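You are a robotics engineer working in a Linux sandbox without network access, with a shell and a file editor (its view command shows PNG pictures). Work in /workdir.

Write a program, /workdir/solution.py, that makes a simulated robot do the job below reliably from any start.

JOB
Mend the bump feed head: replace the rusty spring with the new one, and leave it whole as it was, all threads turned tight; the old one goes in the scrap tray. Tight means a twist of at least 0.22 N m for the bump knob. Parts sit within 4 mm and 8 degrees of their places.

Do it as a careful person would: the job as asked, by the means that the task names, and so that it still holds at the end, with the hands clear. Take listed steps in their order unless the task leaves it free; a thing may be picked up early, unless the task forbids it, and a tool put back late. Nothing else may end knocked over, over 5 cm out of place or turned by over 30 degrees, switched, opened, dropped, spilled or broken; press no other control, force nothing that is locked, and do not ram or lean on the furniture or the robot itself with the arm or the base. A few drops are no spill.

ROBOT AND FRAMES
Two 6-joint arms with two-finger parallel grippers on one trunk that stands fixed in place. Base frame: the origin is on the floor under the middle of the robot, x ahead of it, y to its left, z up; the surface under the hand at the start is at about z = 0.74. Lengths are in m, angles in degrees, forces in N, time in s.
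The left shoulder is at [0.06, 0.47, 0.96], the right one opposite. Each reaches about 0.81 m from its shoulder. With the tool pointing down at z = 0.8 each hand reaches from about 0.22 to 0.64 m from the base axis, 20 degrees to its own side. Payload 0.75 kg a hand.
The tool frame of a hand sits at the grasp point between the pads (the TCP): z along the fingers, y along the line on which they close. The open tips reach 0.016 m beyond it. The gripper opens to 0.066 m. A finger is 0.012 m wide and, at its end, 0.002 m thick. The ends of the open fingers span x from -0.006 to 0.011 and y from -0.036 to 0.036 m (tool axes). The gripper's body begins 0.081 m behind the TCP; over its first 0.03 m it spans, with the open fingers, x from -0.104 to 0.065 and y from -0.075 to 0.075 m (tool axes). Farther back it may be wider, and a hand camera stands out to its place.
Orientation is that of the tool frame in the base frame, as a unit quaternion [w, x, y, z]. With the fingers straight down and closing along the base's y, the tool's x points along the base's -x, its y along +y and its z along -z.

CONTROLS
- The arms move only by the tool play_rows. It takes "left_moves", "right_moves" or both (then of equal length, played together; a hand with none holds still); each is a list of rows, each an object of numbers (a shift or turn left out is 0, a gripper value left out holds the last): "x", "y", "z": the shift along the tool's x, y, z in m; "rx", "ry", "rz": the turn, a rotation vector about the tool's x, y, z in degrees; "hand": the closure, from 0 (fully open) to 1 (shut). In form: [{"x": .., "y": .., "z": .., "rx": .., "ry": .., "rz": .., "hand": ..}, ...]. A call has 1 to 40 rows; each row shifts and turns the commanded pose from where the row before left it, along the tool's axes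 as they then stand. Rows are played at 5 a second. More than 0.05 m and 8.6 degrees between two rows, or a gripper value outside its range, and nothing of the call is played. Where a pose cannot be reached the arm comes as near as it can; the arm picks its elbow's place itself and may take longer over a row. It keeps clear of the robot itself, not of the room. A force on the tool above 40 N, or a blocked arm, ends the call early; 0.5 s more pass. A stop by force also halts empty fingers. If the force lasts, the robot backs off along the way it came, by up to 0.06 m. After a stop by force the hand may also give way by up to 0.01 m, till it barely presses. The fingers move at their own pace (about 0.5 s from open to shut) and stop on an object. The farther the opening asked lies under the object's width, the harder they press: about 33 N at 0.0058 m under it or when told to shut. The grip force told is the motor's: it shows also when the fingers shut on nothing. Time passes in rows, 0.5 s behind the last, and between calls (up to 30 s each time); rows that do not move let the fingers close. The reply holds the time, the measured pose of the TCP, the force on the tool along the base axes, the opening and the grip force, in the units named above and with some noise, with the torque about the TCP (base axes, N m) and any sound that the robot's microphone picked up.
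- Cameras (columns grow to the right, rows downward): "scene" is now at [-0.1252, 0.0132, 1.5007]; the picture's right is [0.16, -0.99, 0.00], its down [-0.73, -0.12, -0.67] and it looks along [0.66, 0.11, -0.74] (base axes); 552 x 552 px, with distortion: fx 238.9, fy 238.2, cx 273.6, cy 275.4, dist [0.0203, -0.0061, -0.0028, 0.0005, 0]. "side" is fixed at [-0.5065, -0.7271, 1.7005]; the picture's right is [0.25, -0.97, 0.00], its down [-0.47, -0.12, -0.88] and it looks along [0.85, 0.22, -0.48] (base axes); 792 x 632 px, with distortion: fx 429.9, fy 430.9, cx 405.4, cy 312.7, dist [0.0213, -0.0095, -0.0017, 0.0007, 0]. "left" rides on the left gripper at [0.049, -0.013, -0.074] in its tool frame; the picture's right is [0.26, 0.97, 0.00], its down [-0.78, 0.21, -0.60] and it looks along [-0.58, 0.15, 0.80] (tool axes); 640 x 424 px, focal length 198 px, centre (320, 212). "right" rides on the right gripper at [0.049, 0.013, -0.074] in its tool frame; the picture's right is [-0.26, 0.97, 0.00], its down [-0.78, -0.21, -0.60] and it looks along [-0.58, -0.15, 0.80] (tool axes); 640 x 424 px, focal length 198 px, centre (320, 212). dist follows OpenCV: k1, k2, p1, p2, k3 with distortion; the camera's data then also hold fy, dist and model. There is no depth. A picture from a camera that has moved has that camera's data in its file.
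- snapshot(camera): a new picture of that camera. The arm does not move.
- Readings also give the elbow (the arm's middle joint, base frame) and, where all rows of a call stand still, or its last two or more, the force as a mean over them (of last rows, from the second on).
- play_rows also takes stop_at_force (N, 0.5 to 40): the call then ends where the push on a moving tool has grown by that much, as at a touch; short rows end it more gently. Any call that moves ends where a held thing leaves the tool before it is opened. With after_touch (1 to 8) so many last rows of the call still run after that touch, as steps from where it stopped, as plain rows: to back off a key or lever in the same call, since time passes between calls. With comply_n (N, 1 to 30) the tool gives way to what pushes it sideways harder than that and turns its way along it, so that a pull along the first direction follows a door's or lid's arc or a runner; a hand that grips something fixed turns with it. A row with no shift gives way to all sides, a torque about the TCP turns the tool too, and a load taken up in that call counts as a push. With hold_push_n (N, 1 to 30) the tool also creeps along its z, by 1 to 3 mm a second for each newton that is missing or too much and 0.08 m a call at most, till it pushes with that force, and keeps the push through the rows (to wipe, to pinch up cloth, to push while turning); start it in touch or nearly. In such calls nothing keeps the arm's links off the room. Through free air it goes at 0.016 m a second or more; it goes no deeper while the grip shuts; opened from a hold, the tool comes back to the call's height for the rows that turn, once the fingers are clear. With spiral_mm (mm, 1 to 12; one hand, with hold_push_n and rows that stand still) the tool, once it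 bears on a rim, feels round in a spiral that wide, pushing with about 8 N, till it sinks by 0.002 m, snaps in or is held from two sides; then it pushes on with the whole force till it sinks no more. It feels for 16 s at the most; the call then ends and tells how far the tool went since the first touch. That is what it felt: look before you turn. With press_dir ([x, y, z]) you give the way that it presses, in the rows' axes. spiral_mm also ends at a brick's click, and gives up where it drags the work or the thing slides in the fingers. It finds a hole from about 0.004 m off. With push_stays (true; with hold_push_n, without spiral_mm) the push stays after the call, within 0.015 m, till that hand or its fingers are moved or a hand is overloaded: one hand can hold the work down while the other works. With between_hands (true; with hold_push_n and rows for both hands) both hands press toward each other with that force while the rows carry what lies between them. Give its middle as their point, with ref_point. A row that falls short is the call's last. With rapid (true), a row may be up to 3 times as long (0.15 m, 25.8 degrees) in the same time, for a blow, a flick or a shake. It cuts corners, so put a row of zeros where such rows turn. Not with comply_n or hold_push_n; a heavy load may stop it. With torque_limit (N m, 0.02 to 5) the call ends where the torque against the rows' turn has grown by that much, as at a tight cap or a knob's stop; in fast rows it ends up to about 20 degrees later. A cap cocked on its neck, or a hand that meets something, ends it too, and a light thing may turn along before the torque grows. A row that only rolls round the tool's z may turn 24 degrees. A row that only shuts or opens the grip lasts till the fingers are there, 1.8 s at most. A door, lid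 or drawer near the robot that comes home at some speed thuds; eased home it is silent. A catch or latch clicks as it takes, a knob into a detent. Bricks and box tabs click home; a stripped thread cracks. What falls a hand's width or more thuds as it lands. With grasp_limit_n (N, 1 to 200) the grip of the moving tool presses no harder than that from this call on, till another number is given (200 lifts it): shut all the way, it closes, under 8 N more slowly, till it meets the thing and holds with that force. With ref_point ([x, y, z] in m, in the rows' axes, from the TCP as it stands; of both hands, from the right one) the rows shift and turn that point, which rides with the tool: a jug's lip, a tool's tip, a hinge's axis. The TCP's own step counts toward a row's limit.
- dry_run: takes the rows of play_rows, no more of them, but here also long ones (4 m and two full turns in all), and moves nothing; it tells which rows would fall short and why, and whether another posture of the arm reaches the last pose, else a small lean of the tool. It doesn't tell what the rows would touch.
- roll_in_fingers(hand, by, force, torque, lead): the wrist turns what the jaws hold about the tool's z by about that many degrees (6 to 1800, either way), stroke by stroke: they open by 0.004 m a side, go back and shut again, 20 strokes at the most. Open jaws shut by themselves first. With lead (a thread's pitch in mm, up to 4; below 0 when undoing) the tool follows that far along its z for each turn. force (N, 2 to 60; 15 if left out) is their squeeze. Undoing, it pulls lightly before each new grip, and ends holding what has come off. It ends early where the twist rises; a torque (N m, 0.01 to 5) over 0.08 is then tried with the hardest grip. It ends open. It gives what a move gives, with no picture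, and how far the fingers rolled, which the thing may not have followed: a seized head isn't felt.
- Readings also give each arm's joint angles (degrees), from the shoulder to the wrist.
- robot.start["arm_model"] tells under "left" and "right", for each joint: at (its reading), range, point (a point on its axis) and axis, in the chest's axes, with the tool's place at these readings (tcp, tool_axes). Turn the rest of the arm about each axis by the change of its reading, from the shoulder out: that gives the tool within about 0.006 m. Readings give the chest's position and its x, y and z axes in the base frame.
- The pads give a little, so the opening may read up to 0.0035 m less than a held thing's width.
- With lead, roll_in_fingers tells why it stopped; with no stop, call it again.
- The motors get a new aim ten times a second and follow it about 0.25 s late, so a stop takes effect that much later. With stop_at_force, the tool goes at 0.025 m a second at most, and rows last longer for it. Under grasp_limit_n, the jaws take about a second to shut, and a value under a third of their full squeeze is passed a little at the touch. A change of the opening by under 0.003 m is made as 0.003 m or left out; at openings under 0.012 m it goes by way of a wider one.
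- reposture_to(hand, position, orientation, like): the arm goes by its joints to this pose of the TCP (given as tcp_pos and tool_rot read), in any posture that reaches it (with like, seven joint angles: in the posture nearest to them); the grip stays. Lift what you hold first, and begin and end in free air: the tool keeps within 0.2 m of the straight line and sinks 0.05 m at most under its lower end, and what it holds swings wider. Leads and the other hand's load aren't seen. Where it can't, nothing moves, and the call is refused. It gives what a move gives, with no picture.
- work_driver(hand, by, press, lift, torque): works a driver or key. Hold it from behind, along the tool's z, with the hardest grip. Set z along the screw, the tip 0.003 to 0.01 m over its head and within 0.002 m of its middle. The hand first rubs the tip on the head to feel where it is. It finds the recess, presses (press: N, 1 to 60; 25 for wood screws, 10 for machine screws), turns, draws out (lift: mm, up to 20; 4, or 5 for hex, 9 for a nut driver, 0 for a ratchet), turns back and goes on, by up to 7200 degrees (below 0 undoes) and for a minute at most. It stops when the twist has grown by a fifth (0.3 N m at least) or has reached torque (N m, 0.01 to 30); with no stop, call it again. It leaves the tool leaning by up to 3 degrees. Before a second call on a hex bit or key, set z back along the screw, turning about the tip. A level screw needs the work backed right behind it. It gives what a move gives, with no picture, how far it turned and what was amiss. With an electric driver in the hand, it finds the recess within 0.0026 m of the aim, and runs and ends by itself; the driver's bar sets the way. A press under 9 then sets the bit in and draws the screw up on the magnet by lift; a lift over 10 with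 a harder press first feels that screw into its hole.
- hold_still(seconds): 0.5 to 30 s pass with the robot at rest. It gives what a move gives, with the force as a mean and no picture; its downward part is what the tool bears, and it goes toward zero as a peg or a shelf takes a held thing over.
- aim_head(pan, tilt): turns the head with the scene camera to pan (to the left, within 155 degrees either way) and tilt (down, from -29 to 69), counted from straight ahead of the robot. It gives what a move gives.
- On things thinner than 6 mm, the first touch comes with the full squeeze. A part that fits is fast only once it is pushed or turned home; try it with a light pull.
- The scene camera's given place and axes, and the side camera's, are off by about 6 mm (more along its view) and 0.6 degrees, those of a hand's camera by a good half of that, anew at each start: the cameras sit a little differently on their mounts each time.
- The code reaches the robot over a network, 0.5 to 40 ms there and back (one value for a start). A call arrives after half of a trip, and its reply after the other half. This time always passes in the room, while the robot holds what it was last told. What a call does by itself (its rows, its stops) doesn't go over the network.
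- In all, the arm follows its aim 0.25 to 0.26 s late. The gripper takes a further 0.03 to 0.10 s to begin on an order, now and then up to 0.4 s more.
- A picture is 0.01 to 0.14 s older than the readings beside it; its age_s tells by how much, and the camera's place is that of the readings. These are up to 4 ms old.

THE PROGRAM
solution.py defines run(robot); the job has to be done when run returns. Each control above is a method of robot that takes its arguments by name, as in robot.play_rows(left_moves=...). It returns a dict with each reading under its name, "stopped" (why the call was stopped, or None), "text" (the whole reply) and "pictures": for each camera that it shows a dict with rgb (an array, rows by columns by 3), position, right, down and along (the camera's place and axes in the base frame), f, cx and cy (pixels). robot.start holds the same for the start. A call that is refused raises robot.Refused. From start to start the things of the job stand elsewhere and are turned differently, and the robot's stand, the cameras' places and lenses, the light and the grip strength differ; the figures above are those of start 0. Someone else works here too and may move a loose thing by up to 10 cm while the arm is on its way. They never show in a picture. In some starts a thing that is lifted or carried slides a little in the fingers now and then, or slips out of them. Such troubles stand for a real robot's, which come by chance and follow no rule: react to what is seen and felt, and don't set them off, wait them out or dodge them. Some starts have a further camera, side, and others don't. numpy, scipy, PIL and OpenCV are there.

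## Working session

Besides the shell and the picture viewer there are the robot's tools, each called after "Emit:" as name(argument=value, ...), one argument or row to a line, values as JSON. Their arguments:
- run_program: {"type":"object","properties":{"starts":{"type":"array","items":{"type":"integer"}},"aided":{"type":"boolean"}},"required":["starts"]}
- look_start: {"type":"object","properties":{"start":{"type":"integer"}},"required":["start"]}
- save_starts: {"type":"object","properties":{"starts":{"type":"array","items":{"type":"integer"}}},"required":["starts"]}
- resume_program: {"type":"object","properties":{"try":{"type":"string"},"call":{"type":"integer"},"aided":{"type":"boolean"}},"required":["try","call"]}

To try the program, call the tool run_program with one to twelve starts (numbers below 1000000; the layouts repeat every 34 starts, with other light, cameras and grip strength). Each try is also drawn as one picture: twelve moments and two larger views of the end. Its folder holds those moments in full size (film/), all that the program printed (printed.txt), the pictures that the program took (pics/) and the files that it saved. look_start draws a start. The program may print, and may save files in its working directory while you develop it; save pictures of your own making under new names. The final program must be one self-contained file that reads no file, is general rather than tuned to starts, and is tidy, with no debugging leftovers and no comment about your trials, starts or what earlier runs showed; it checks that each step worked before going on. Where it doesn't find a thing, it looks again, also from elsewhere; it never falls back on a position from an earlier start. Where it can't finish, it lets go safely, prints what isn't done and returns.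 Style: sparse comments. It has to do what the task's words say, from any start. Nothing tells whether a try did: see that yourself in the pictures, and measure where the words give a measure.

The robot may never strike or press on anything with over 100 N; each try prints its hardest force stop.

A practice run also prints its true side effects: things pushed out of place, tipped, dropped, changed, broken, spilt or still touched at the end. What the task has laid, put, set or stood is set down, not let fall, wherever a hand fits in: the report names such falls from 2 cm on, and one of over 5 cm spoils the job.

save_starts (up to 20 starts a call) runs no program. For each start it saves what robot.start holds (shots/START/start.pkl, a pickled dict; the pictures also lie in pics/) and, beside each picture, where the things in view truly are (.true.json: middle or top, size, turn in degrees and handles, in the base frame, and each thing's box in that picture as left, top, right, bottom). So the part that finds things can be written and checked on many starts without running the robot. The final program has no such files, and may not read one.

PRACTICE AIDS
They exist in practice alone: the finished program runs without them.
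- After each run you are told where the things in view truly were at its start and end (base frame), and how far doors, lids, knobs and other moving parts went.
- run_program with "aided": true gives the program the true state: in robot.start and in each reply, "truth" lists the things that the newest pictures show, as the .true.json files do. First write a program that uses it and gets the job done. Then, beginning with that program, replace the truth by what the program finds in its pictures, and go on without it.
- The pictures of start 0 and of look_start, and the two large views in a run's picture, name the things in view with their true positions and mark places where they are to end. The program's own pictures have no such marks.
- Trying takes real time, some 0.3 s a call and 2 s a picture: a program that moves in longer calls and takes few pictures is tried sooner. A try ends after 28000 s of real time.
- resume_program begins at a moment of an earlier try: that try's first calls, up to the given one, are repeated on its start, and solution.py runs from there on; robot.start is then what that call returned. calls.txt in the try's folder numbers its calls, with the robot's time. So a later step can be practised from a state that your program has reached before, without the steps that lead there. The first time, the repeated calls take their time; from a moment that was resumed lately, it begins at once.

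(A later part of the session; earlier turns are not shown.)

```bash
cd /workdir && sed -n 271,520p dev/e_job.py
```

```text
    def put_aside(self, arm, taker):
        """Sets the held part down on a free spot, from where the taker can pick it up."""
        name, heights, centre = arm.held, self.heights(), self.head[:2, 3]
        toward = arm.kin.shoulder[:2] - centre
        near = centre + 0.12 * toward / norm(toward) if taker is arm else np.array([0.33, 0.0])
        room, places = depth_in(heights == 0)[::4, ::4] - LOOKS[name][0], GRID[::4, ::4]
        lean = tilt(frame(R=DOWN) @ arm.grip)
        spare = [0.575 + WRIST * np.sin(slant * DEG) - norm(places - one.kin.shoulder[:2], axis=2)
                 for one, slant in ((arm, lean), (taker, 0))]
        cost = norm(places - near, axis=2) / MM + 6 * np.maximum(0, max(22, 55 - LOOKS[name][0]) - room)
        cost += 3 * np.maximum(0, 15 - spare[1] / MM) + 4 * np.maximum(0, BODY + 0.04 - places[..., 0]) / MM
        cost[(room < 12) | (spare[0] < 0)] = np.inf
        heights, options = widened(heights), []
        for index in np.argsort(cost, None)[:60:3]:
            if np.isfinite(cost.flat[index]):
                extra, T = self.stance(arm, name, np.r_[places.reshape(-1, 2)[index], TABLE], arm.grip, heights)
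                options.append((cost.flat[index] + 8 * extra, T))
                if extra < 3:
                    break
        cost, T = min(options, key=lambda option: option[0], default=(0, None))
        if T is None:
            raise Failed(f'there is no room for the {name}')
        self.set_down(arm, T)


class Repair(Workshop):
    def over_head(self, arm, height):
        """The tool's pose that has the held part upright on the head's axis, its foot at this height."""
        part = arm.pose @ arm.grip
        axis = np.cross(part[:3, 2], UP)
        upright = turn(axis / (norm(axis) + 1e-12) * tilt(part) * DEG)
        return frame(raised(self.head, height)[:3, 3], upright @ part[:3, :3]) @ inverse(arm.grip)

    def off_axis(self, arm):
        return difference(self.over_head(arm, self.foot(arm)), arm.pose)

    def head_stance(self, name):
        grip = nominal_grip(name, 0)
        yaw = bearing(self.head[:3, 3] - self.main.kin.shoulder)
        return frame(self.seat(name)[:3, 3], yawed(yaw)) @ inverse(grip)

    def on_arbor(self, pic, name):
        """A part's pose on the head's axis, seated or caught higher up, or None."""
        found = [self.fit(pic, name, self.seat(name), spread([1.5, 1.5, 2.5], 3))]
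        if found[0][1] < 0.6:
            found += [self.fit(pic, name, raised(self.head, height), spread([2, 2, 4], 15), 6)
                      for height in np.arange(SEAT[name] + 6, STUD, 6)]
        T, quality = max(found, key=lambda one: one[1])
        return T if quality > 0.4 and norm(T[:2, 3] - self.head[:2, 3]) < 8 * MM else None

    def take_off(self, name):
        arm = self.main
        T = self.head_stance(name)
        self.travel(arm, raised(T, max(35, (self.clear_height() - T[2, 3]) / MM)))
        part = self.on_arbor(self.look(arm), name)
        if part is None:
            raise Failed(f'the {name} is not to be seen in the head')
        if part[2, 3] - self.seat(name)[2, 3] < 4 * MM:
            part = self.seat(name)
        T = frame(apply(part, UP * 5 * MM) - apply(self.seat(name), UP * 5 * MM)) @ T
        self.grasp(arm, name, part, T)
        if name == 'knob':
            self.unscrew(arm)
        elif name == 'cover' and not self.pull(arm, 32):
            raise Failed('the cover does not come off')
        self.stack.remove(name)
        self.lift_out(arm)
        self.check_grip(arm)
        if name == 'old spring':
            self.discard(arm)
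        else:
            self.put_aside(arm, arm)

    def lift_out(self, arm):
        """Draws the held part straight up, clear of the stud."""
        arm.goal, step = arm.q, 6
        while self.foot(arm) < STUD + 10:
            arm.step(min(step, STUD + 14 - self.foot(arm)), 0.5 * self.off_axis(arm) * (np.arange(6) < 2))
            if arm.force[2] < -16:
                raise Failed(f'the {arm.held} is stuck')
            step *= 1.6

    def pull(self, arm, force):
        """Pulls on the held part till the reading shows this force; tells whether it came free."""
        risen = 0.0
        while risen < 3.5:
            if arm.force[2] < -force:
                return False
            risen += arm.step(np.clip(4 * arm.give, 1.5, 4))
        return True

    def regrip(self, arm, roll, height, force=200):
        """Opens, turns the hand back to this roll and takes the knob again, its foot at this height."""
        arm.held = None
        arm.set_gap(OPEN)
        arm.spin(roll - arm.roll)
        arm.settle(frame(raised(self.head, height + GRIP['knob'])[:3, 3], pointing(heading(arm.pose))), 2, 1.8, 3)
        self.close_on(arm, 'knob', raised(self.head, height), force)

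    def unscrew(self, arm):
        height = self.foot(arm)
        for _ in range(16):
            rise = PITCH * (STROKE - arm.roll) / 360
            arm.spin(STROKE - arm.roll, rise)
            height = min(height + rise, THREAD)
            if height > THREAD - 4 and self.pull(arm, 9):
                return
            self.regrip(arm, -STROKE, height)
        raise Failed('the knob does not come off')

    def tray_stance(self, arm, grip):
        heights, tray = widened(self.heights('tray', 'old spring')), self.loose['tray']
        places = [apply(tray, np.array([x, y, 4]) * MM) for x in (0, -14, 14, -27, 27) for y in (0, -12, 12)]
        for place in sorted(places, key=lambda place: norm(place - tray[:3, 3])):
            if self.stretch(arm, place) < 0.6 + WRIST * np.sin(tilt(frame(R=DOWN) @ grip) * DEG):
                cost, T = self.stance(arm, 'old spring', place, grip, heights)
                if cost < 12:
                    return T
        return None

    def in_tray(self):
        offset = apply(inverse(self.loose['tray']), self.loose['old spring'][:3, 3])
        return all(abs(offset[:2]) < (TRAY[:2] - 10) * MM)

    def discard(self, arm):
        """Sets the old spring into the tray, or where the other arm can take it on."""
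        for _ in range(4):
            T, was = self.tray_stance(arm, arm.grip), self.loose['tray']
            if T is None:
                break
            self.travel(arm, frame([*T[:2, 3], self.clear_height(arm.grip)], T[:3, :3]))
            if not self.spot('tray', [self.look(arm)], was[:3, 3], 0.15):
                self.put_aside(arm, arm)
                return self.search('tray', was[:3, 3], 0.25)
            if norm(self.loose['tray'][:2, 3] - was[:2, 3]) < 10 * MM:
                T = self.tray_stance(arm, arm.grip)
                if T is not None:
                    return self.set_down(arm, T)
        self.put_aside(arm, self.other(arm))

    def scrap(self, name):
        def reaches_tray(arm, lean):
            return self.tray_stance(arm, nominal_grip(name, lean)) is not None

        for _ in range(4):
            if self.in_tray():
                return
            self.discard(self.take(name, reaches_tray)[0])
        raise Failed('the old spring is not in the tray')

    def fetch(self, name):
        """Gets a loose part into the main hand, by way of a nearer spot if need be."""
        for _ in range(4):
            arm, lean = self.take(name)
            if arm is self.main and lean == 0:
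                return
            self.put_aside(arm, self.main)
        raise Failed(f'the {name} cannot be brought to the head')

    def steer(self, arm, height):
        """Lowers the held part to this height in short steps, edging it onto the head's axis."""
        while self.foot(arm) > height + 1.5 and arm.force[2] < 8:
            error = self.off_axis(arm)
            arm.step(-np.clip(self.foot(arm) - height, 2.5, 5), error * (0.7 if norm(error[:2]) > 0.6 * MM else 0))

    def thread_on(self, arm):
        """Lowers the held part over the stud till it rests on something; tells whether that is its place."""
        name = arm.held
        self.check_grip(arm)
        arm.move(self.over_head(arm, max(STUD + 12, GATE[name] + 18)))
        self.steer(arm, GATE[name] + 8)
        self.check_grip(arm)
        self.steer(arm, GATE[name])
        if norm(self.off_axis(arm)[:2]) > 2 * MM:
            return False
        rest = {'knob': THREAD, 'cover': SEAT['cover'] + 3}.get(name, SEAT[name])
        self.lower(arm, rest, 7 if name == 'knob' else 9)
        return self.foot(arm) < rest + (1.7 if name == 'knob' else 4)

    def put_on(self, name):
        arm = self.main
        self.fetch(name)
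        T = self.seat(name) @ inverse(arm.grip)
        if name in ('spring', 'knob') or arm.posture(T) is None:
            T = self.head_stance(name)
        self.travel(arm, raised(T, STUD + 18 - SEAT[name]))
        if name == 'knob':
            arm.spin(STROKE - arm.roll)
        for _ in range(5):
            if self.thread_on(arm):
                break
            self.lift_out(arm)
        else:
            raise Failed(f'the {name} does not go on')
        if name == 'cover':
            self.press_home(arm)
        elif name == 'knob':
            self.screw_on(arm)
        self.release(arm)
        self.stack.append(name)
        if name == 'knob':
            arm.spin(-arm.roll)
        part = self.on_arbor(self.look(arm), name)
        if part is None or part[2, 3] - self.seat(name)[2, 3] > (2 if name in ('cover', 'knob') else 4.5) * MM:
            raise Failed(f'the {name} is not seated')

    def press_home(self, arm):
        while arm.force[2] < 34 and not arm.heard('snap', 'click') and self.foot(arm) > SEAT['cover'] - 8:
            arm.step(-3.5 * arm.give)

    def screw_on(self, arm):
        """Turns the knob down and tight. A softer grip slips before the thread can come to harm."""
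        height, drag = THREAD, 0.0
        for _ in range(14):
            start = arm.roll
            free = arm.spin(-STROKE - start, PITCH * (-STROKE - start) / 360, torque_limit=0.15)
            if free:
                drag = arm.value('ft_torque')[2]
            elif self.tighten(arm, drag):
                return
            height = max(height + PITCH * (arm.roll - start) / 360, SEAT['knob'])
            self.regrip(arm, STROKE, height, 20)
        raise Failed('the knob does not get tight')

    def tighten(self, arm, drag):
        for _ in range(20):
            if arm.roll < -STROKE - 8:
                break
            arm.spin(-2)
            if arm.value('ft_torque')[2] > max(drag, 0.1) + 0.33:
                return True
        return False

    def steps(self):
        return [('finding the things', self.survey, ()),
                *((f'taking the {name} out', self.take_off, (name,)) for name in reversed(STACK)),
                *((f'putting the {name} in', self.put_on, (name,)) for name in ['spring', *STACK[1:]]),
                ('scrapping the old spring', self.scrap, ('old spring',))]
```

```bash
cd /workdir && cat mock.py dig.py; ls runs | tail -30
```

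```text
import sys,os,pickle,json,glob,copy,numpy as np,cv2
from ortho import things
S={}; exec(compile(open('/workdir/solution.py').read(),'solution.py','exec'),S); globals().update({k:v for k,v in S.items() if k[0]!='_' and k not in('things','log')})
COL={'housing':(45,45,45),'spring':(170,170,175),'old spring':(110,55,35),'ring':(240,225,200),'spool':(130,130,135),'cover':(200,60,70),'knob':(40,40,42)}
class Mock:
    class Refused(Exception): pass
    def __init__(s,n,events=()):
        s.start=pickle.load(open(f'/workdir/shots/{n}/start.pkl','rb')); T=things(n); s.t=0; s.events=list(events)
        if n==33: T['scrap tray']=dict(centre=[.314,.037],yaw=-82)
        s.H=on_table(T['head cover']['centre'],T['head cover']['yaw']+90); s.tray=on_table(T['scrap tray']['centre'],T['scrap tray']['yaw'])
        l=T.get('leaflet',dict(centre=[.7,.2],yaw=-90)); s.leaf=on_table(l['centre'],l['yaw']+90)
        s.parts={k:raised(s.H,SEAT[k]) for k in STACK}; s.parts['spring']=on_table(T['new spring']['centre'])
        s.thread=0.; s.snap=True; s.A={}
        for k in ('left','right'):
            class A: pass
            a=s.A[k]=A(); a.kin=Kinematics(s.start,k); a.q=np.array(s.start[k+'_joint angles'])[JOINTS]*DEG; a.cmd=a.T=a.kin.forward(a.q)[0]; a.gap=.066; a.held=None; a.F=np.zeros(3); a.tz=0; a.qc=a.q
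            p=Picture(s.start['pictures'][k]); a.given=inverse(a.T)@p.given; a.mount=fit_mount(p,a.given,.066)
    def reply(s,text='',stopped=None,pics={}):
        r=dict(t=s.t,text=text,stopped=stopped,pictures=pics)
        for k,a in s.A.items():
            j=np.zeros(7); j[JOINTS]=a.q/DEG
            r.update({k+'_joint angles':j.round(1),k+'_tcp_pos':a.T[:3,3].round(4),k+'_finger_gap':a.gap,k+'_contact_force':a.F,k+'_ft_torque':[0,0,a.tz],k+'_finger_force':0})
        return r
    def axial(s,P): return norm(P[:2,3]-s.H[:2,3])<6*MM
    def floor(s,name,P):
        if s.axial(P): return TABLE+MM*(89+min(s.thread,9.5) if name=='knob' else 60.8 if name=='cover' and not s.snap else SEAT[name])
        return TABLE+4*MM*all(abs(apply(inverse(s.tray),P[:3,3])[:2])<TRAY[:2]*MM)
    def play_rows(s,left_moves=None,right_moves=None,torque_limit=None,**o):
        a=s.A['left' if left_moves else 'right']; text=''; rows=left_moves or right_moves; assert len(rows)<=40; s.t+=.5
        for row in rows:
            g=lambda *k:np.array([row.get(i,0.) for i in k]); s.t+=.2
            assert norm(g('x','y','z'))<=.05 and (norm(g('rx','ry','rz'))<=8.6 or not g('x','y','rx','ry').any() and abs(row['rz'])<=24),row
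            assert all(type(v) in (float,int,np.float64) for v in row.values())
            cmd=a.cmd@frame(g('x','y','z'),turn(g('rx','ry','rz')*DEG)); q=a.kin.solve(cmd,a.qc)
            if q is None: a.cmd=a.T; return s.reply('out of reach')
            a.cmd,a.qc=cmd,q; sl=np.array([.3,.62,.42,.15,.1,.3])*DEG; qn=q-np.eye(6)[1]*DEG*(1.2-3*norm((cmd[:3,3]-a.kin.shoulder)[:2]))
            qf=a.q.clip(qn-sl,qn+sl); T=a.kin.forward(qf)[0]; a.F=UP*4*(qn-qf)[1]/sl[1]; a.tz=0
            if a.held:
                P=T@a.grip; was=a.T@a.grip
                if a.held=='knob' and s.axial(P) and was[2,3]<TABLE+98.6*MM:
                    s.thread=min(9.6,s.thread-row.get('rz',0)/360*1.3); a.tz=.1
                    if s.thread<0:
                        s.thread=0; a.tz=.6
                        if torque_limit: a.cmd,a.qc=a.T,a.q; return s.reply('','the torque grew')
                elif a.held=='knob': s.thread=9.6
                low=s.floor(a.held,P); d=low-P[2,3]
                if a.held=='cover' and s.axial(P):
                    if s.snap and d<-12*MM: s.snap=False; text='heard: pop'
                    elif not s.snap and d>18*MM: s.snap=True; text='heard: snap'; d-=2.5*MM
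                if d>0 or s.axial(P) and (a.held=='cover' and s.snap or a.held=='knob' and s.thread<9): T=frame(UP*d)@T; a.F=a.F+UP*d*1300
            a.T=T; a.q=a.kin.solve(T,q)
            for e in list(s.events):
                if e(s,a): s.events.remove(e)
            if a.held: s.parts[a.held]=T@a.grip
            if 'hand' in row:
                gap=(1-row['hand'])*.066; s.t+=.5
                if a.held and gap>a.gap:
                    P=s.parts[a.held].copy(); fall=P[2,3]-s.floor(a.held,P)
                    if fall>3*MM: print('FALL',a.held,fall)
                    P[2,3]-=fall; s.parts[a.held]=P; a.held=None
                if not a.held:
                    for name,P in sorted(s.parts.items(),key=lambda i:-WIDTH[i[0]]):
                        c=apply(P,UP*(GRIP[name]-8)*MM); d=apply(inverse(T),c)/MM-[0,0,8]
                        if gap<WIDTH[name]*MM<a.gap and abs(d[0])<9 and abs(d[1])<10 and abs(d[2])<7:
                            a.held=name; a.grip=inverse(T)@P; a.grip[1,3]*=s.axial(P); a.gap=(WIDTH[name]-1.5)*MM; break
                    else: a.gap=gap
        return s.reply(text)
    def snapshot(s,camera):
        a=s.A[camera]; C=a.T@a.mount; G=a.T@a.given; v,u=np.mgrid[:424,:640]
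        rays=np.c_[(u.ravel()-319.5)/198,(v.ravel()-211.5)/198,np.ones(u.size)]@C[:3,:3].T; e=C[:3,3]
        def plane(T,z):
            E=apply(inverse(T),e); D=rays@T[:3,:3]; t=(z*MM-E[2])/D[:,2]; return np.where(t>0,t,np.inf),(E+t[:,None]*D)/MM
        im=np.full((u.size,3),(120.,115,110)); depth=np.full(u.size,np.inf)
        def put(t,k,c): k=k&(t<depth); depth[k]=t[k]; im[k]=c if np.ndim(c)==1 else c[k]
        t,P=plane(s.H,0); edge=max(.2,s.H[0,3]-.25)-s.H[0,3]; put(t,(P[:,0]>edge*1e3)&(P[:,1]>-420),(215,165,120))
        t,P=plane(s.H,3); put(t,(abs(P[:,0])<55)&(abs(P[:,1])<60),(160,75,45))
        t,P=plane(s.H,9.5); put(t,np.hypot(abs(P[:,0])-45,abs(P[:,1])-50)<4.1,(200,200,200))
        for z in (2,12,22): t,P=plane(s.tray,z); put(t,(abs(P[:,0])<65)&(abs(P[:,1])<50)&((z==2)|(abs(P[:,0])>58)|(abs(P[:,1])>43)),(150,150,155))
        t,P=plane(s.leaf@frame([-.0965,0,0],turn([0,-54*DEG,0])),0); put(t,(P[:,0]>0)&(P[:,0]<328)&(abs(P[:,1])<210),(235,225,215))
        for name,T in [('housing',s.H),*s.parts.items()]:
            E=apply(inverse(T),e)/MM; D=rays@T[:3,:3]/MM; pr=np.array([c[:2] for c in PROFILES[name]],float); c=np.array([0,0,pr[:,1].mean()])-E
            k=np.flatnonzero(norm(np.cross(D,c),axis=1)/norm(D,axis=1)<1.5*norm(pr-[0,pr[:,1].mean()],axis=1).max())
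            t=np.full(u.size,np.inf); t[k]=first_hit(name,E,D[k]); k=np.flatnonzero(t<depth); Q=E+t[k,None]*D[k]; Q=np.c_[norm(Q[:,:2],axis=1),Q[:,2]]
            A,B=pr[:-1],np.diff(pr,axis=0); w=(((Q[:,None]-A)*B).sum(2)/(B*B).sum(1)).clip(0,1); seg=norm(Q[:,None]-A-w[...,None]*B,axis=2).argmin(1)
            im[k]=np.array(COL[name])*np.where(B[seg,1]==0,1.05,.55+.12*(seg%3))[:,None]*(1+(name=='housing')*(seg>8)*1.5)[:,None]; depth[k]=t[k]
        rgb=cv2.GaussianBlur(im.reshape(424,640,3),(0,0),.7).clip(0,255).astype(np.uint8)
        shot=dict(rgb=rgb,f=198.,cx=320,cy=212,position=G[:3,3],right=G[:3,0],down=G[:3,1],along=G[:3,2])
        return s.reply(pics={camera:shot})
if __name__=='__main__':
    for n in sys.argv[1:]:
        n,*ev=n.split(':'); os.chdir('/workdir'); E={}; exec(open('mock_events.py').read(),globals(),E) if ev else 0
        m=Mock(int(n),[eval(x,E) for x in ev]); os.makedirs(f'/tmp/mock/{n}',exist_ok=True); os.chdir(f'/tmp/mock/{n}'); os.system('rm -f *'); S['KEEP']=False; S['LOG'][0]=None; S['G_'].update(calls=0,job=None)
        print('---',n,ev); S['run'](m)
        print('   ',{k:tuple(((P[:3,3]-(s:=m.tray if k=='old spring' else m.H)[:3,3])*1e3).round().astype(int).tolist()) for k,P in m.parts.items()},m.thread,m.snap)
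import sys,re,glob,numpy as np
def vec(s): return np.array([float(x) for x in s.split()])
for d in sorted(glob.glob(f'runs/{sys.argv[1]}_start*'),key=lambda d:int(d.split('start')[1])):
    if len(sys.argv)>2 and d.split('start')[1] not in sys.argv[2:]: continue
    out=[]; step=''; fmax=0; last={}; held=None; tz=[]; low=[]; prev=''; gaps=[]
    for l in open(d+'/log.txt'):
        n=l.split()[0] if l.strip() else ''
        if '=====' in l: step=l.split('===== ')[1].split()[0]
        m=re.search(r'FIT (.+?) ([\d.]+) (\d+) from \[(.*?)\] to \[(.*?)\] tilt ([\d.]+)',l)
        if m:
            q=float(m[2]); sh=np.linalg.norm(vec(m[4])-vec(m[5])); t=float(m[6])
            if (q<.5 or sh>4.5 or t>4) and 'FIT' not in prev: out.append(f'{n}:s{step} fit {m[1]} q{q} d{sh:.0f} t{t:.0f}')
        m=re.search(r' [lr] (\S+) \d+ p \[(.*?)\] e \[(.*?)\] F \[(.*?)\] Tz (\S+) gap (\S+)( foot (\S+))?',l)
        if m:
            F=vec(m[4]); 
            if abs(F[2])>19 and 'press_home' not in m[1] and 'pull' not in m[1]: out.append(f'{n}:{m[1]} Fz{F[2]:.0f}')
            if 'snap' in l: out.append(f'snap@{F[2]:.0f}')
            if 'heard' in l and 'snap' not in l and 'pop' not in l: out.append(f"{n}:{l[l.index('heard'):].strip()[:30]}")
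            if 'tighten' in m[1]: tz.append(m[5])
            if 'lift_out' in m[1] and int(step)>5 and 'lift_out' not in prev: out.append(f'{n}:s{step} retry')
            if 'take.grasp' in m[1] and F[2]>7 or 'take_off.grasp' in m[1] and F[2]>7: out.append(f'{n}:grasp touch {F[2]:.0f}')
            held=m[8] is not None; pm=m[1]
        m=re.search(r'TRUTH (.+?) \[(.*?)\] yaw (\S+) tilt (\S+) \[(.*?)\]',l)
        if m:
            c=np.array(eval('['+m[2]+']')); z=eval('['+m[5]+']')[0]
            if m[1] in last and abs(z-.74)<.002 and abs(last[m[1]][1]-.74)<.002 and np.linalg.norm(c-last[m[1]][0])>.008: out.append(f'{n}:MOVED {m[1]} {np.linalg.norm(c-last[m[1]][0])*1e3:.0f}')
            if float(m[4])>7 and (m[1] not in last or last[m[1]][2]<=7): out.append(f'{n}:TILT {m[1]} {m[4]} z{(z-.74)*1e3:.0f}')
            last[m[1]]=(c,z,float(m[4]))
        if ' # ' in l and not re.search('# (head|real|DONE)',l): out.append(n+':'+l.split(' # ')[1].strip()[:70])
        if 'TRUTH' not in l: prev=l
    print(d.split('start')[1],'|','; '.join(out),'| Tz',*tz[-4:])
005_start0
006_start0
007_start0
008_start0
009_start0
010_start0
011_start0
012_start0
013_start0
014_start0
015_start0
016_start20
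016_start25
016_start3
016_start33
017_start20
017_start3
017_start33
017_start8
018_start0
018_start3
018_start9
019_start1
019_start12
019_start2
019_start20
019_start25
019_start3
019_start33
019_start8
```

```bash
cd /workdir && ls runs/019_start20 | head -20; ls runs/019_start20 | wc -l; python3 dig.py 019; grep -n "=====" runs/019_start1/log.txt
```

```text
calls.txt
chart0.png
chart1.png
film
film.png
k005.npz
k007.npz
k011.npz
k014.npz
k016.npz
k020.npz
k022.npz
k066.npz
k076.npz
k086.npz
k095.npz
k106.npz
k115.npz
k124.npz
k133.npz
82
1 | snap@24 | Tz 0.31 0.64
2 | 155:s6 fit spring q0.3 d4 t0; 159:s6 fit spring q0.41 d6 t0; 173:s6 fit spring q0.68 d5 t0; 259:s9 fit cover q0.48 d1 t1; snap@25 | Tz 0.13 0.57
3 | 113:TILT thrust ring 23 z72; 113:s4 fit ring q0.26 d1 t3; 123:s4 fit ring q0.55 d2 t14; 163:s6 fit spring q0.48 d3 t0; 252:s9 fit cover q0.43 d2 t0; 259:s9 fit cover q0.43 d2 t0; snap@18 | Tz 0.29 0.34 0.46 0.5
8 | 123:TILT thrust ring 24 z73; 123:s4 fit ring q0.34 d2 t3; 132:s4 fit ring q0.59 d3 t16; 159:s6 fit spring q0.67 d5 t0; 175:s6 fit spring q0.75 d5 t0; 219:TILT thrust ring 9 z84; 219:s7 retry; 222:s7 fit ring q0.62 d1 t6; 274:s9 fit cover q0.49 d2 t1; snap@23 | Tz 0.37 0.66
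12 | 193:MOVED wound spool 78; 195:MOVED wound spool 9; 209:TILT thrust ring 14 z79; 210:s7 retry; 268:s9 fit cover q0.49 d2 t1; snap@23 | Tz 0.29 0.36 0.42 0.62
20 | 153:MOVED new spring 58; 154:s6 fit spring q0.62 d6 t0; 155:MOVED new spring 20; 156:s6 fit spring q0.53 d5 t0; 158:s6 fit spring q0.41 d5 t0; 193:TILT new spring 8 z60; 219:TILT thrust ring 12 z79; 220:s7 retry; 247:MOVED wound spool 16; 247:STOP stopped in row 5 (right hand): the held thing left the tool; the ; 247:FAILED in 8 putting the spool in Failed('the spool is not in the finge | Tz
25 | 243:s9 fit cover q0.44 d1 t1; 252:s9 retry; snap@28; 298:s10 retry; 309:s10 retry | Tz 0.46 0.43 0.67
33 | 153:s6 fit spring q0.59 d6 t0; 197:s7 retry; 209:s7 retry; 220:lower.step Fz20; 221:s7 retry; 224:s7 fit ring q0.53 d1 t5; 282:s9 fit cover q0.47 d1 t1; snap@22 | Tz 0.27 0.55
6:   0     0 ===== 0 finding the things
30:  18    22 ===== 1 taking the knob out
95:  70   115 ===== 2 taking the cover out
130:  91   139 ===== 3 taking the spool out
163: 112   165 ===== 4 taking the ring out
195: 131   188 ===== 5 taking the old spring out
226: 151   214 ===== 6 putting the spring in
277: 180   244 ===== 7 putting the ring in
317: 203   267 ===== 8 putting the spool in
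368: 232   296 ===== 9 putting the cover in
419: 264   328 ===== 10 putting the knob in
494: 323   433 ===== 11 scrapping the old spring
```

View /workdir/start0/pics/000_scene.png

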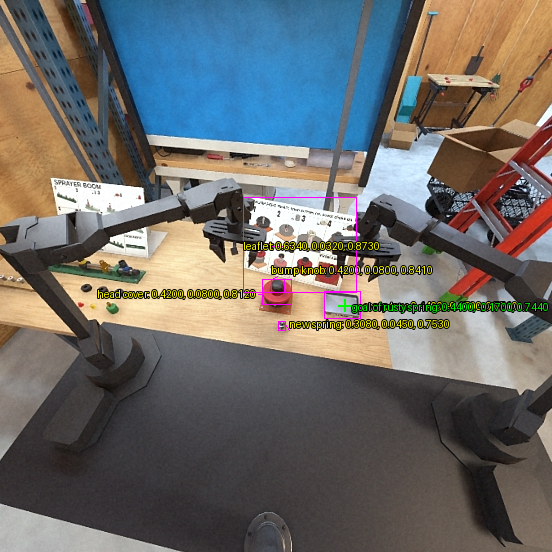

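```bash
cd /workdir && sed -n '/===== 7/,/===== 8/p' runs/019_start33/log.txt | cut -c1-170; sed -n '/===== 8/,$p' runs/019_start20/log.txt | cut -c1-260 | head -40
```

```text
 180   243 ===== 7 putting the ring in
 181   246    l travel.go 13 p [ 53.7 125.5  63.6] e [ 0.3 -0.9  1.4] F [1 0 3] Tz 0.05 gap 42.0   
 182   246  LOOK l False 0.45 77 [-1.9  1.   0.2  0.2 -0.1 -0.4]
 182   246  CAND ring [('[ 49.8 128.3]', 0, 0.69), ('[165.8 154.3]', 0, 0.31)]
 182   246  FIT ring 0.78 112 from [ 49.8 128.3   0. ] to [ 48.4 127.6   0.1] tilt 0.2
 183   248    l grasp.set_gap 2 p [ 53.6 125.8  62.5] e [-0.2  0.3 -1.1] F [ 0  1 -2] Tz -0.11 gap 47.9   
 184   249    l take.grasp 4 p [ 49.9 126.9  34.4] e [ 0.5 -0.3 -0.7] F [0 0 2] Tz -0.07 gap 47.9   
 185   250    l take.grasp 3 p [ 49.5 127.   16.5] e [ 0.2 -0.2 -0.7] F [0 0 2] Tz -0.07 gap 47.9   
 186   252    l close_on.set_gap 2 p [ 50.6 127.2  16.7] e [1.  0.2 0.3] F [-1  0  0] Tz -0.03 gap 28.0   
 187   255       TRUTH thrust ring [0.372, 0.23, 0.863] yaw -89.0 tilt 1 [0.858, 0.867]
 187   255    l travel.go 12 p [  1.7  -0.6 135.7] e [ 0.1  0.8 -0.2] F [-5  5  0] Tz -0.1 gap 28.0 foot 119.2  
 188   255  LOOK l True 0.74 346 [ 0.1  0.1 -0.2  0.   0.1 -0. ]
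 188   255  FIT ring 0.6 82 from [  1.    1.2 118.5] to [  1.4   0.6 119.2] tilt 0.6
 189   256       TRUTH thrust ring [0.371, 0.229, 0.857] yaw -89.0 tilt 1 [0.852, 0.861]
 189   256    l put_on.thread_on 2 p [  1.3  -1.1 129.4] e [ 0.1 -0.4  0.1] F [ 1 -2  3] Tz 0.11 gap 28.0 foot 113.5  
 190   257       TRUTH thrust ring [0.371, 0.23, 0.851] yaw -89.0 tilt 1 [0.846, 0.856]
 190   257    l steer.step 2 p [  1.5  -0.  123.8] e [ 0.3  0.7 -0.5] F [ 0 -2  3] Tz 0.09 gap 28.0 foot 107.9  
 191   258       TRUTH thrust ring [0.372, 0.23, 0.847] yaw -89.0 tilt 1 [0.842, 0.851]
 191   258    l steer.step 2 p [  2.1  -0.3 119.1] e [ 1.1  0.9 -0.3] F [1 0 3] Tz 0.02 gap 28.0 foot 103.1  
 192   258  LOOK l True 0.72 324 [0.2 0.3 0.1 0.  0.1 0. ]
 192   258  FIT ring 0.57 82 from [  1.4   0.7 103. ] to [  1.2   0.8 103.5] tilt 0.1
 193   259       TRUTH thrust ring [0.371, 0.23, 0.841] yaw -89.0 tilt 1 [0.837, 0.846]
 193   259    l steer.step 2 p [  1.8  -0.1 114.3] e [ 1.3  1.5 -0.3] F [1 1 3] Tz 0.02 gap 28.0 foot 98.8  
 194   260       TRUTH thrust ring [0.37, 0.229, 0.837] yaw -90.0 tilt 1 [0.832, 0.841]
 194   260    l steer.step 2 p [  0.4  -1.5 109.4] e [ 0.2  0.6 -0.4] F [1 0 3] Tz -0.09 gap 28.0 foot 93.9  
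 195   261       TRUTH thrust ring [0.371, 0.229, 0.83] yaw -90.0 tilt 1 [0.825, 0.835]
 195   261    l lower.step 3 p [  1.3  -2.1 102.7] e [ 1.1 -0.   0.9] F [1 0 6] Tz -0.02 gap 28.0 foot 87.2  
 196   262       TRUTH thrust ring [0.371, 0.229, 0.829] yaw -90.0 tilt 6 [0.823, 0.836]
 196   262    l lower.step 3 p [  1.5  -2.3 101.3] e [ 1.2 -0.2  7.5] F [-1  2 16] Tz -0.05 gap 28.0 foot 85.8  
 197   263       TRUTH thrust ring [0.371, 0.229, 0.835] yaw -90.0 tilt 7 [0.828, 0.842]
 197   263    l lift_out.step 3 p [  1.6  -1.1 107.9] e [0.1 0.5 0.7] F [ 0 -1 -4] Tz -0.04 gap 28.0 foot 92.5  
 198   264       TRUTH thrust ring [0.371, 0.229, 0.845] yaw -90.0 tilt 7 [0.838, 0.851]
 198   264    l lift_out.step 3 p [  1.7  -1.  117.2] e [0.4 0.4 0.3] F [ 0  0 -5] Tz -0.1 gap 28.0 foot 101.7  
 199   266       TRUTH thrust ring [0.371, 0.229, 0.859] yaw -89.0 tilt 6 [0.852, 0.865]
 199   266    l lift_out.step 5 p [  1.9  -1.1 131.5] e [0.7 0.3 1. ] F [ 1 -1 -4] Tz 0.06 gap 28.0 foot 116.0  
 200   266  LOOK l True 0.74 342 [-0.2 -0.  -0.3 -0.   0.1 -0. ]
 200   266  FIT ring 0.58 80 from [  1.   -0.3 115.4] to [  1.1  -0.1 114.9] tilt 3.1
 201   267       TRUTH thrust ring [0.371, 0.23, 0.858] yaw -89.0 tilt 3 [0.852, 0.864]
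 201   267    l put_on.thread_on 3 p [  0.6  -0.4 130.3] e [0.  0.1 0.9] F [ 6 -6 -2] Tz 0.03 gap 28.0 foot 114.3  
 202   268       TRUTH thrust ring [0.371, 0.23, 0.852] yaw -89.0 tilt 3 [0.847, 0.858]
 202   268    l steer.step 3 p [  0.4  -0.  124.6] e [-0.2  0.5  0.1] F [ 1 -1  3] Tz 0.09 gap 28.0 foot 108.5  
 203   269       TRUTH thrust ring [0.372, 0.231, 0.847] yaw -89.0 tilt 3 [0.842, 0.853]
 203   269    l steer.step 2 p [  1.1   0.7 119.4] e [ 0.5  1.2 -0. ] F [ 0 -2  3] Tz 0.07 gap 28.0 foot 103.4  
 204   269  LOOK l True 0.77 323 [ 0.   0.2  0.1  0.  -0.  -0. ]
 204   269  FIT ring 0.57 81 from [  1.3   1.5 103.2] to [  1.3   1.4 103.2] tilt 1.0
 205   270       TRUTH thrust ring [0.37, 0.23, 0.842] yaw -89.0 tilt 3 [0.837, 0.848]
 205   270    l steer.step 2 p [ -0.1  -0.2 114.5] e [-0.2  0.9 -0.4] F [ 1 -1  2] Tz 0.01 gap 28.0 foot 98.3  
 206   271       TRUTH thrust ring [0.371, 0.23, 0.838] yaw -89.0 tilt 2 [0.832, 0.843]
 206   271    l steer.step 2 p [  0.1   0.  109.9] e [-0.   1.1 -0.6] F [-1  0  3] Tz -0.08 gap 28.0 foot 93.8  
 207   272       TRUTH thrust ring [0.371, 0.229, 0.831] yaw -89.0 tilt 2 [0.825, 0.836]
 207   272    l lower.step 3 p [  1.1  -0.6 103.5] e [1.  0.4 1. ] F [1 0 3] Tz -0.06 gap 28.0 foot 87.4  
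 208   273       TRUTH thrust ring [0.371, 0.229, 0.829] yaw -89.0 tilt 4 [0.823, 0.835]
 208   273    l lower.step 3 p [  1.1  -0.7 101.4] e [1.  0.3 6.9] F [-4  1 17] Tz -0.04 gap 28.0 foot 85.3  
 209   274       TRUTH thrust ring [0.371, 0.23, 0.835] yaw -89.0 tilt 4 [0.829, 0.841]
 209   274    l lift_out.step 3 p [  1.   -0.4 108.1] e [0.3 0.1 0.7] F [ 0  1 -5] Tz 0.01 gap 28.0 foot 91.9  
 210   275       TRUTH thrust ring [0.372, 0.229, 0.845] yaw -89.0 tilt 4 [0.839, 0.851]
 210   275    l lift_out.step 3 p [  1.3  -0.6 118. ] e [ 0.9 -0.3  1. ] F [ 0  0 -4] Tz 0.0 gap 28.0 foot 101.9  
 211   277       TRUTH thrust ring [0.371, 0.23, 0.858] yaw -89.0 tilt 4 [0.852, 0.864]
 211   277    l lift_out.step 5 p [  1.    0.  131.1] e [1.1 0.1 0.5] F [ 0  0 -5] Tz -0.08 gap 28.0 foot 114.9  
 212   277  LOOK l True 0.76 342 [ 0.1  0.1 -0.2  0.1 -0.  -0. ]
 212   277  FIT ring 0.53 81 from [  1.2   0.3 114.2] to [  1.1   0.4 114.3] tilt 2.6
 213   278       TRUTH thrust ring [0.372, 0.229, 0.859] yaw -89.0 tilt 2 [0.854, 0.864]
 213   278    l put_on.thread_on 1 p [  1.1  -0.9 131. ] e [ 1.  -1.   1.5] F [ 6 -5 -2] Tz -0.01 gap 28.0 foot 114.9  
 214   279       TRUTH thrust ring [0.37, 0.231, 0.852] yaw -89.0 tilt 1 [0.847, 0.857]
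 214   279    l steer.step 3 p [ -1.    0.8 124.4] e [-0.3 -0.1 -0.1] F [ 0 -2  2] Tz -0.05 gap 28.0 foot 108.3  
 215   280       TRUTH thrust ring [0.369, 0.232, 0.846] yaw -89.0 tilt 2 [0.841, 0.852]
 215   280    l steer.step 2 p [ -1.9   1.8 118.5] e [-1.9  1.3 -1. ] F [-3  1  2] Tz -0.04 gap 28.0 foot 102.4  
 216   280  LOOK l True 0.75 326 [ 0.1 -0.1  0.2  0.1 -0.1 -0. ]
 216   280  FIT ring 0.62 80 from [ -1.5   1.7 102.2] to [ -1.8   2.  102.7] tilt 0.2
 217   281       TRUTH thrust ring [0.369, 0.231, 0.84] yaw -89.0 tilt 2 [0.835, 0.846]
 217   281    l steer.step 2 p [ -1.2   1.1 112.9] e [-2.8  2.1 -2. ] F [-2  1  2] Tz -0.02 gap 28.0 foot 97.3  
 218   282       TRUTH thrust ring [0.372, 0.229, 0.838] yaw -89.0 tilt 2 [0.832, 0.843]
 218   282    l steer.step 1 p [  1.4  -0.6 110. ] e [-1.3  1.4 -1.6] F [0 1 2] Tz -0.06 gap 28.0 foot 94.4  
 219   283       TRUTH thrust ring [0.373, 0.228, 0.832] yaw -89.0 tilt 2 [0.827, 0.837]
 219   283    l lower.step 3 p [  2.4  -1.6 104. ] e [-0.3  0.3  0.4] F [0 0 6] Tz 0.08 gap 28.0 foot 88.4  
 220   284       TRUTH thrust ring [0.373, 0.228, 0.831] yaw -89.0 tilt 5 [0.825, 0.837]
 220   284    l lower.step 3 p [  2.6  -1.8 103. ] e [-0.1  0.2  7.4] F [-3  3 20] Tz 0.05 gap 28.0 foot 87.4  
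 221   285       TRUTH thrust ring [0.371, 0.23, 0.837] yaw -89.0 tilt 6 [0.83, 0.843]
 221   285    l lift_out.step 3 p [  0.   -0.  108.8] e [-1.5  1.  -0.2] F [ 4 -4 -4] Tz -0.04 gap 28.0 foot 93.2  
 222   286       TRUTH thrust ring [0.372, 0.229, 0.847] yaw -89.0 tilt 6 [0.84, 0.853]
 222   286    l lift_out.step 4 p [  1.5  -0.7 118.8] e [-0.1  0.3  0.2] F [ 1  0 -5] Tz -0.02 gap 28.0 foot 103.3  
 223   288       TRUTH thrust ring [0.372, 0.229, 0.86] yaw -89.0 tilt 6 [0.853, 0.866]
 223   288    l lift_out.step 5 p [  1.5  -1.  131.9] e [ 0.4 -0.2  1.1] F [ 1  0 -6] Tz -0.04 gap 28.0 foot 116.3  
 224   288  LOOK l True 0.79 356 [ 0.4  0.1  0.1  0.1 -0.1 -0. ]
 224   288  FIT ring 0.53 78 from [  2.   -0.5 115.6] to [  1.4  -0.1 116.3] tilt 4.7
 225   289       TRUTH thrust ring [0.371, 0.229, 0.857] yaw -89.0 tilt 2 [0.852, 0.862]
 225   289    l put_on.thread_on 3 p [ -0.1  -0.6 129.3] e [ 0.1 -0.8  1. ] F [ 5 -5 -1] Tz 0.09 gap 28.0 foot 114.4  
 226   290       TRUTH thrust ring [0.371, 0.23, 0.851] yaw -89.0 tilt 2 [0.846, 0.856]
 226   290    l steer.step 3 p [ -0.5   0.7 123.2] e [-0.2 -0.1 -0.1] F [1 0 3] Tz -0.03 gap 28.0 foot 108.3  
 227   291       TRUTH thrust ring [0.371, 0.23, 0.846] yaw -89.0 tilt 2 [0.841, 0.851]
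 227   291    l steer.step 2 p [ -0.    0.5 118.1] e [ 0.2 -0.3 -0.2] F [0 0 2] Tz -0.05 gap 28.0 foot 103.2  
 228   291  LOOK l True 0.73 321 [ 0.1  0.2  0.2  0.2 -0.1  0. ]
 228   291  FIT ring 0.55 79 from [  0.7   0.7 102.7] to [ -0.    0.9 104. ] tilt 0.7
 229   292       TRUTH thrust ring [0.373, 0.23, 0.842] yaw -88.0 tilt 2 [0.837, 0.847]
 229   292    l steer.step 3 p [  1.3   0.8 113.6] e [1.2 0.4 0.1] F [-4  2  1] Tz 0.02 gap 28.0 foot 100.0  
 230   293       TRUTH thrust ring [0.374, 0.229, 0.838] yaw -89.0 tilt 2 [0.833, 0.843]
 230   293    l steer.step 2 p [  2.   -0.1 109.6] e [2.3 0.1 1.2] F [-2  3  2] Tz -0.01 gap 28.0 foot 96.0  
 231   294       TRUTH thrust ring [0.372, 0.229, 0.833] yaw -88.0 tilt 2 [0.828, 0.839]
 231   294    l steer.step 1 p [  0.1  -0.  105.3] e [ 1.3  0.2 -0.6] F [-6  4  1] Tz 0.01 gap 28.0 foot 91.7  
 232   295       TRUTH thrust ring [0.37, 0.23, 0.826] yaw -89.0 tilt 2 [0.82, 0.831]
 232   295    l lower.step 4 p [-1.4  0.7 97.6] e [-0.2  0.9 -0.4] F [1 0 3] Tz -0.03 gap 28.0 foot 83.9  
 233   296       TRUTH thrust ring [0.37, 0.23, 0.818] yaw -89.0 tilt 2 [0.813, 0.823]
 233   296    l lower.step 3 p [-1.6  0.4 89.7] e [-0.4  0.6 -0.2] F [1 1 4] Tz -0.08 gap 28.0 foot 76.1  
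 234   298       TRUTH thrust ring [0.37, 0.229, 0.809] yaw -89.0 tilt 2 [0.804, 0.814]
 234   298    l lower.step 3 p [-1.5 -0.3 80.6] e [-0.3 -0.2 -1.3] F [0 0 3] Tz -0.01 gap 28.0 foot 67.0  
 235   298       TRUTH thrust ring [0.37, 0.229, 0.805] yaw -89.0 tilt 2 [0.8, 0.81]
 235   298    l lower.step 1 p [-1.3 -0.3 77. ] e [-0.  -0.1 -1. ] F [ 0 -1  4] Tz 0.02 gap 28.0 foot 63.4  
 236   299    l lower.step 1 p [-1.3 -0.2 76.7] e [-0. -0.  1.] F [-2  2  9] Tz -0.03 gap 28.0 foot 63.1  
 237   300    l lower.step 1 p [-1.2 -0.3 76.6] e [ 0.  -0.1  3.1] F [-3  3 13] Tz 0.02 gap 28.0 foot 63.0  
 238   301    l release.set_gap 2 p [-0.9 -0.6 76.8] e [ 0.3 -0.3  0.2] F [-1  0 -1] Tz 0.05 gap 47.9   
 239   302    l put_on.release 5 p [ -0.5   0.5 122.2] e [0.3 1.1 0.4] F [ 1  0 -6] Tz -0.06 gap 47.9   
 240   302  LOOK l True 0.79 398 [-0.1  0.2 -0.3  0.1 -0.1  0. ]
 240   302  FIT ring 0.76 78 from [ 0.  0. 60.] to [-1.1 -0.2 62.6] tilt 0.2
 240   302 ===== 8 putting the spool in
 240   331 ===== 8 putting the spool in
 241   335    r travel.go 14 p [-138.9 -174.9   90.1] e [-4.4 -3.5  0.1] F [0 1 3] Tz -0.01 gap 48.0   
 242   335  LOOK r True 0.71 339 [-1.4 -1.6  0.7  0.2 -0.5 -0.3]
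 242   335  CAND spool [('[-135.  -174.6]', 0, 0.96)]
 242   335  FIT spool 0.75 202 from [-135.  -174.6    0. ] to [-135.  -174.8    1.1] tilt 0.3
 243   336    r grasp.set_gap 2 p [-139.4 -175.9   90.5] e [ 0.9  0.4 -0.4] F [ 4  2 -2] Tz 0.02 gap 57.0   
 244   337    r take.grasp 4 p [-134.4 -173.8   63.5] e [-0.2  0.3 -0.7] F [-5 -4  2] Tz -0.07 gap 57.0   
 245   339    r take.grasp 4 p [-135.1 -174.6   46.4] e [-0.9 -0.4  0.2] F [2 1 3] Tz -0.06 gap 57.0   
 246   340    r close_on.set_gap 2 p [-134.7 -173.9   46.4] e [0.5 0.6 0.1] F [1 2 0] Tz -0.01 gap 36.9   
 247   342       TRUTH wound spool [0.355, -0.243, 0.765] yaw -91.0 tilt 0 [0.74, 0.789]
 247   342    r travel.go 13 p [-131.7 -172.8  157.5] e [0. 0. 0.] F [0 2 0] Tz -0.02 gap 0.0 foot 112.2 stopped in row 5 (right hand): the held thing left the tool; the commanded pose is now the measured one 
 247   342 # STOP stopped in row 5 (right hand): the held thing left the tool; the commanded pose is now the measured  
 247   342 # FAILED in 8 putting the spool in Failed('the spool is not in the fingers')
 247   342 Traceback (most recent call last):
  File "solution.py", line 1358, in run
    step(*args)
    ~~~~^^^^^^^
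  File "solution.py", line 1211, in put_on
    self.travel(arm, raised(T, STUD + 18 - SEAT[name]))
    ~~~~~~~~~~~^^^^^^^^^^^^^^^^^^^^^^^^^^^^^^^^^^^^^^^^
  File "solution.py", line 829, in travel
    self.go(arm, T)
    ~~~~~~~^^^^^^^^
  File "solution.py", line 848, in go
    arm.move(*corners, T, step=0.04)
    ~~~~~~~~^^^^^^^^^^^^^^^^^^^^^^^^
  File "solution.py", line 541, in move
    if not self.follow(path[1:], free):
           ~~~~~~~~~~~^^^^^^^^^^^^^^^^
  File "solution.py", line 501, in follow
    done = self.drive(aims)
  File "solution.py", line 489, in drive
    return self.play([*rows, *then], **options)
           ~~~~~~~~~^^^^^^^^^^^^^^^^^^^^^^^^^^^
  File "solution.py", line 1314, in <lambda>
    setattr(cls,name,functools.wraps(f)(lambda *a,**k: g(f,*a,**k)))
                                                       ~^^^^^^^^^^
  File "solution.py", line 1318, in _
    try: return f(A,rows,**o)
                ~^^^^^^^^^^^^
```

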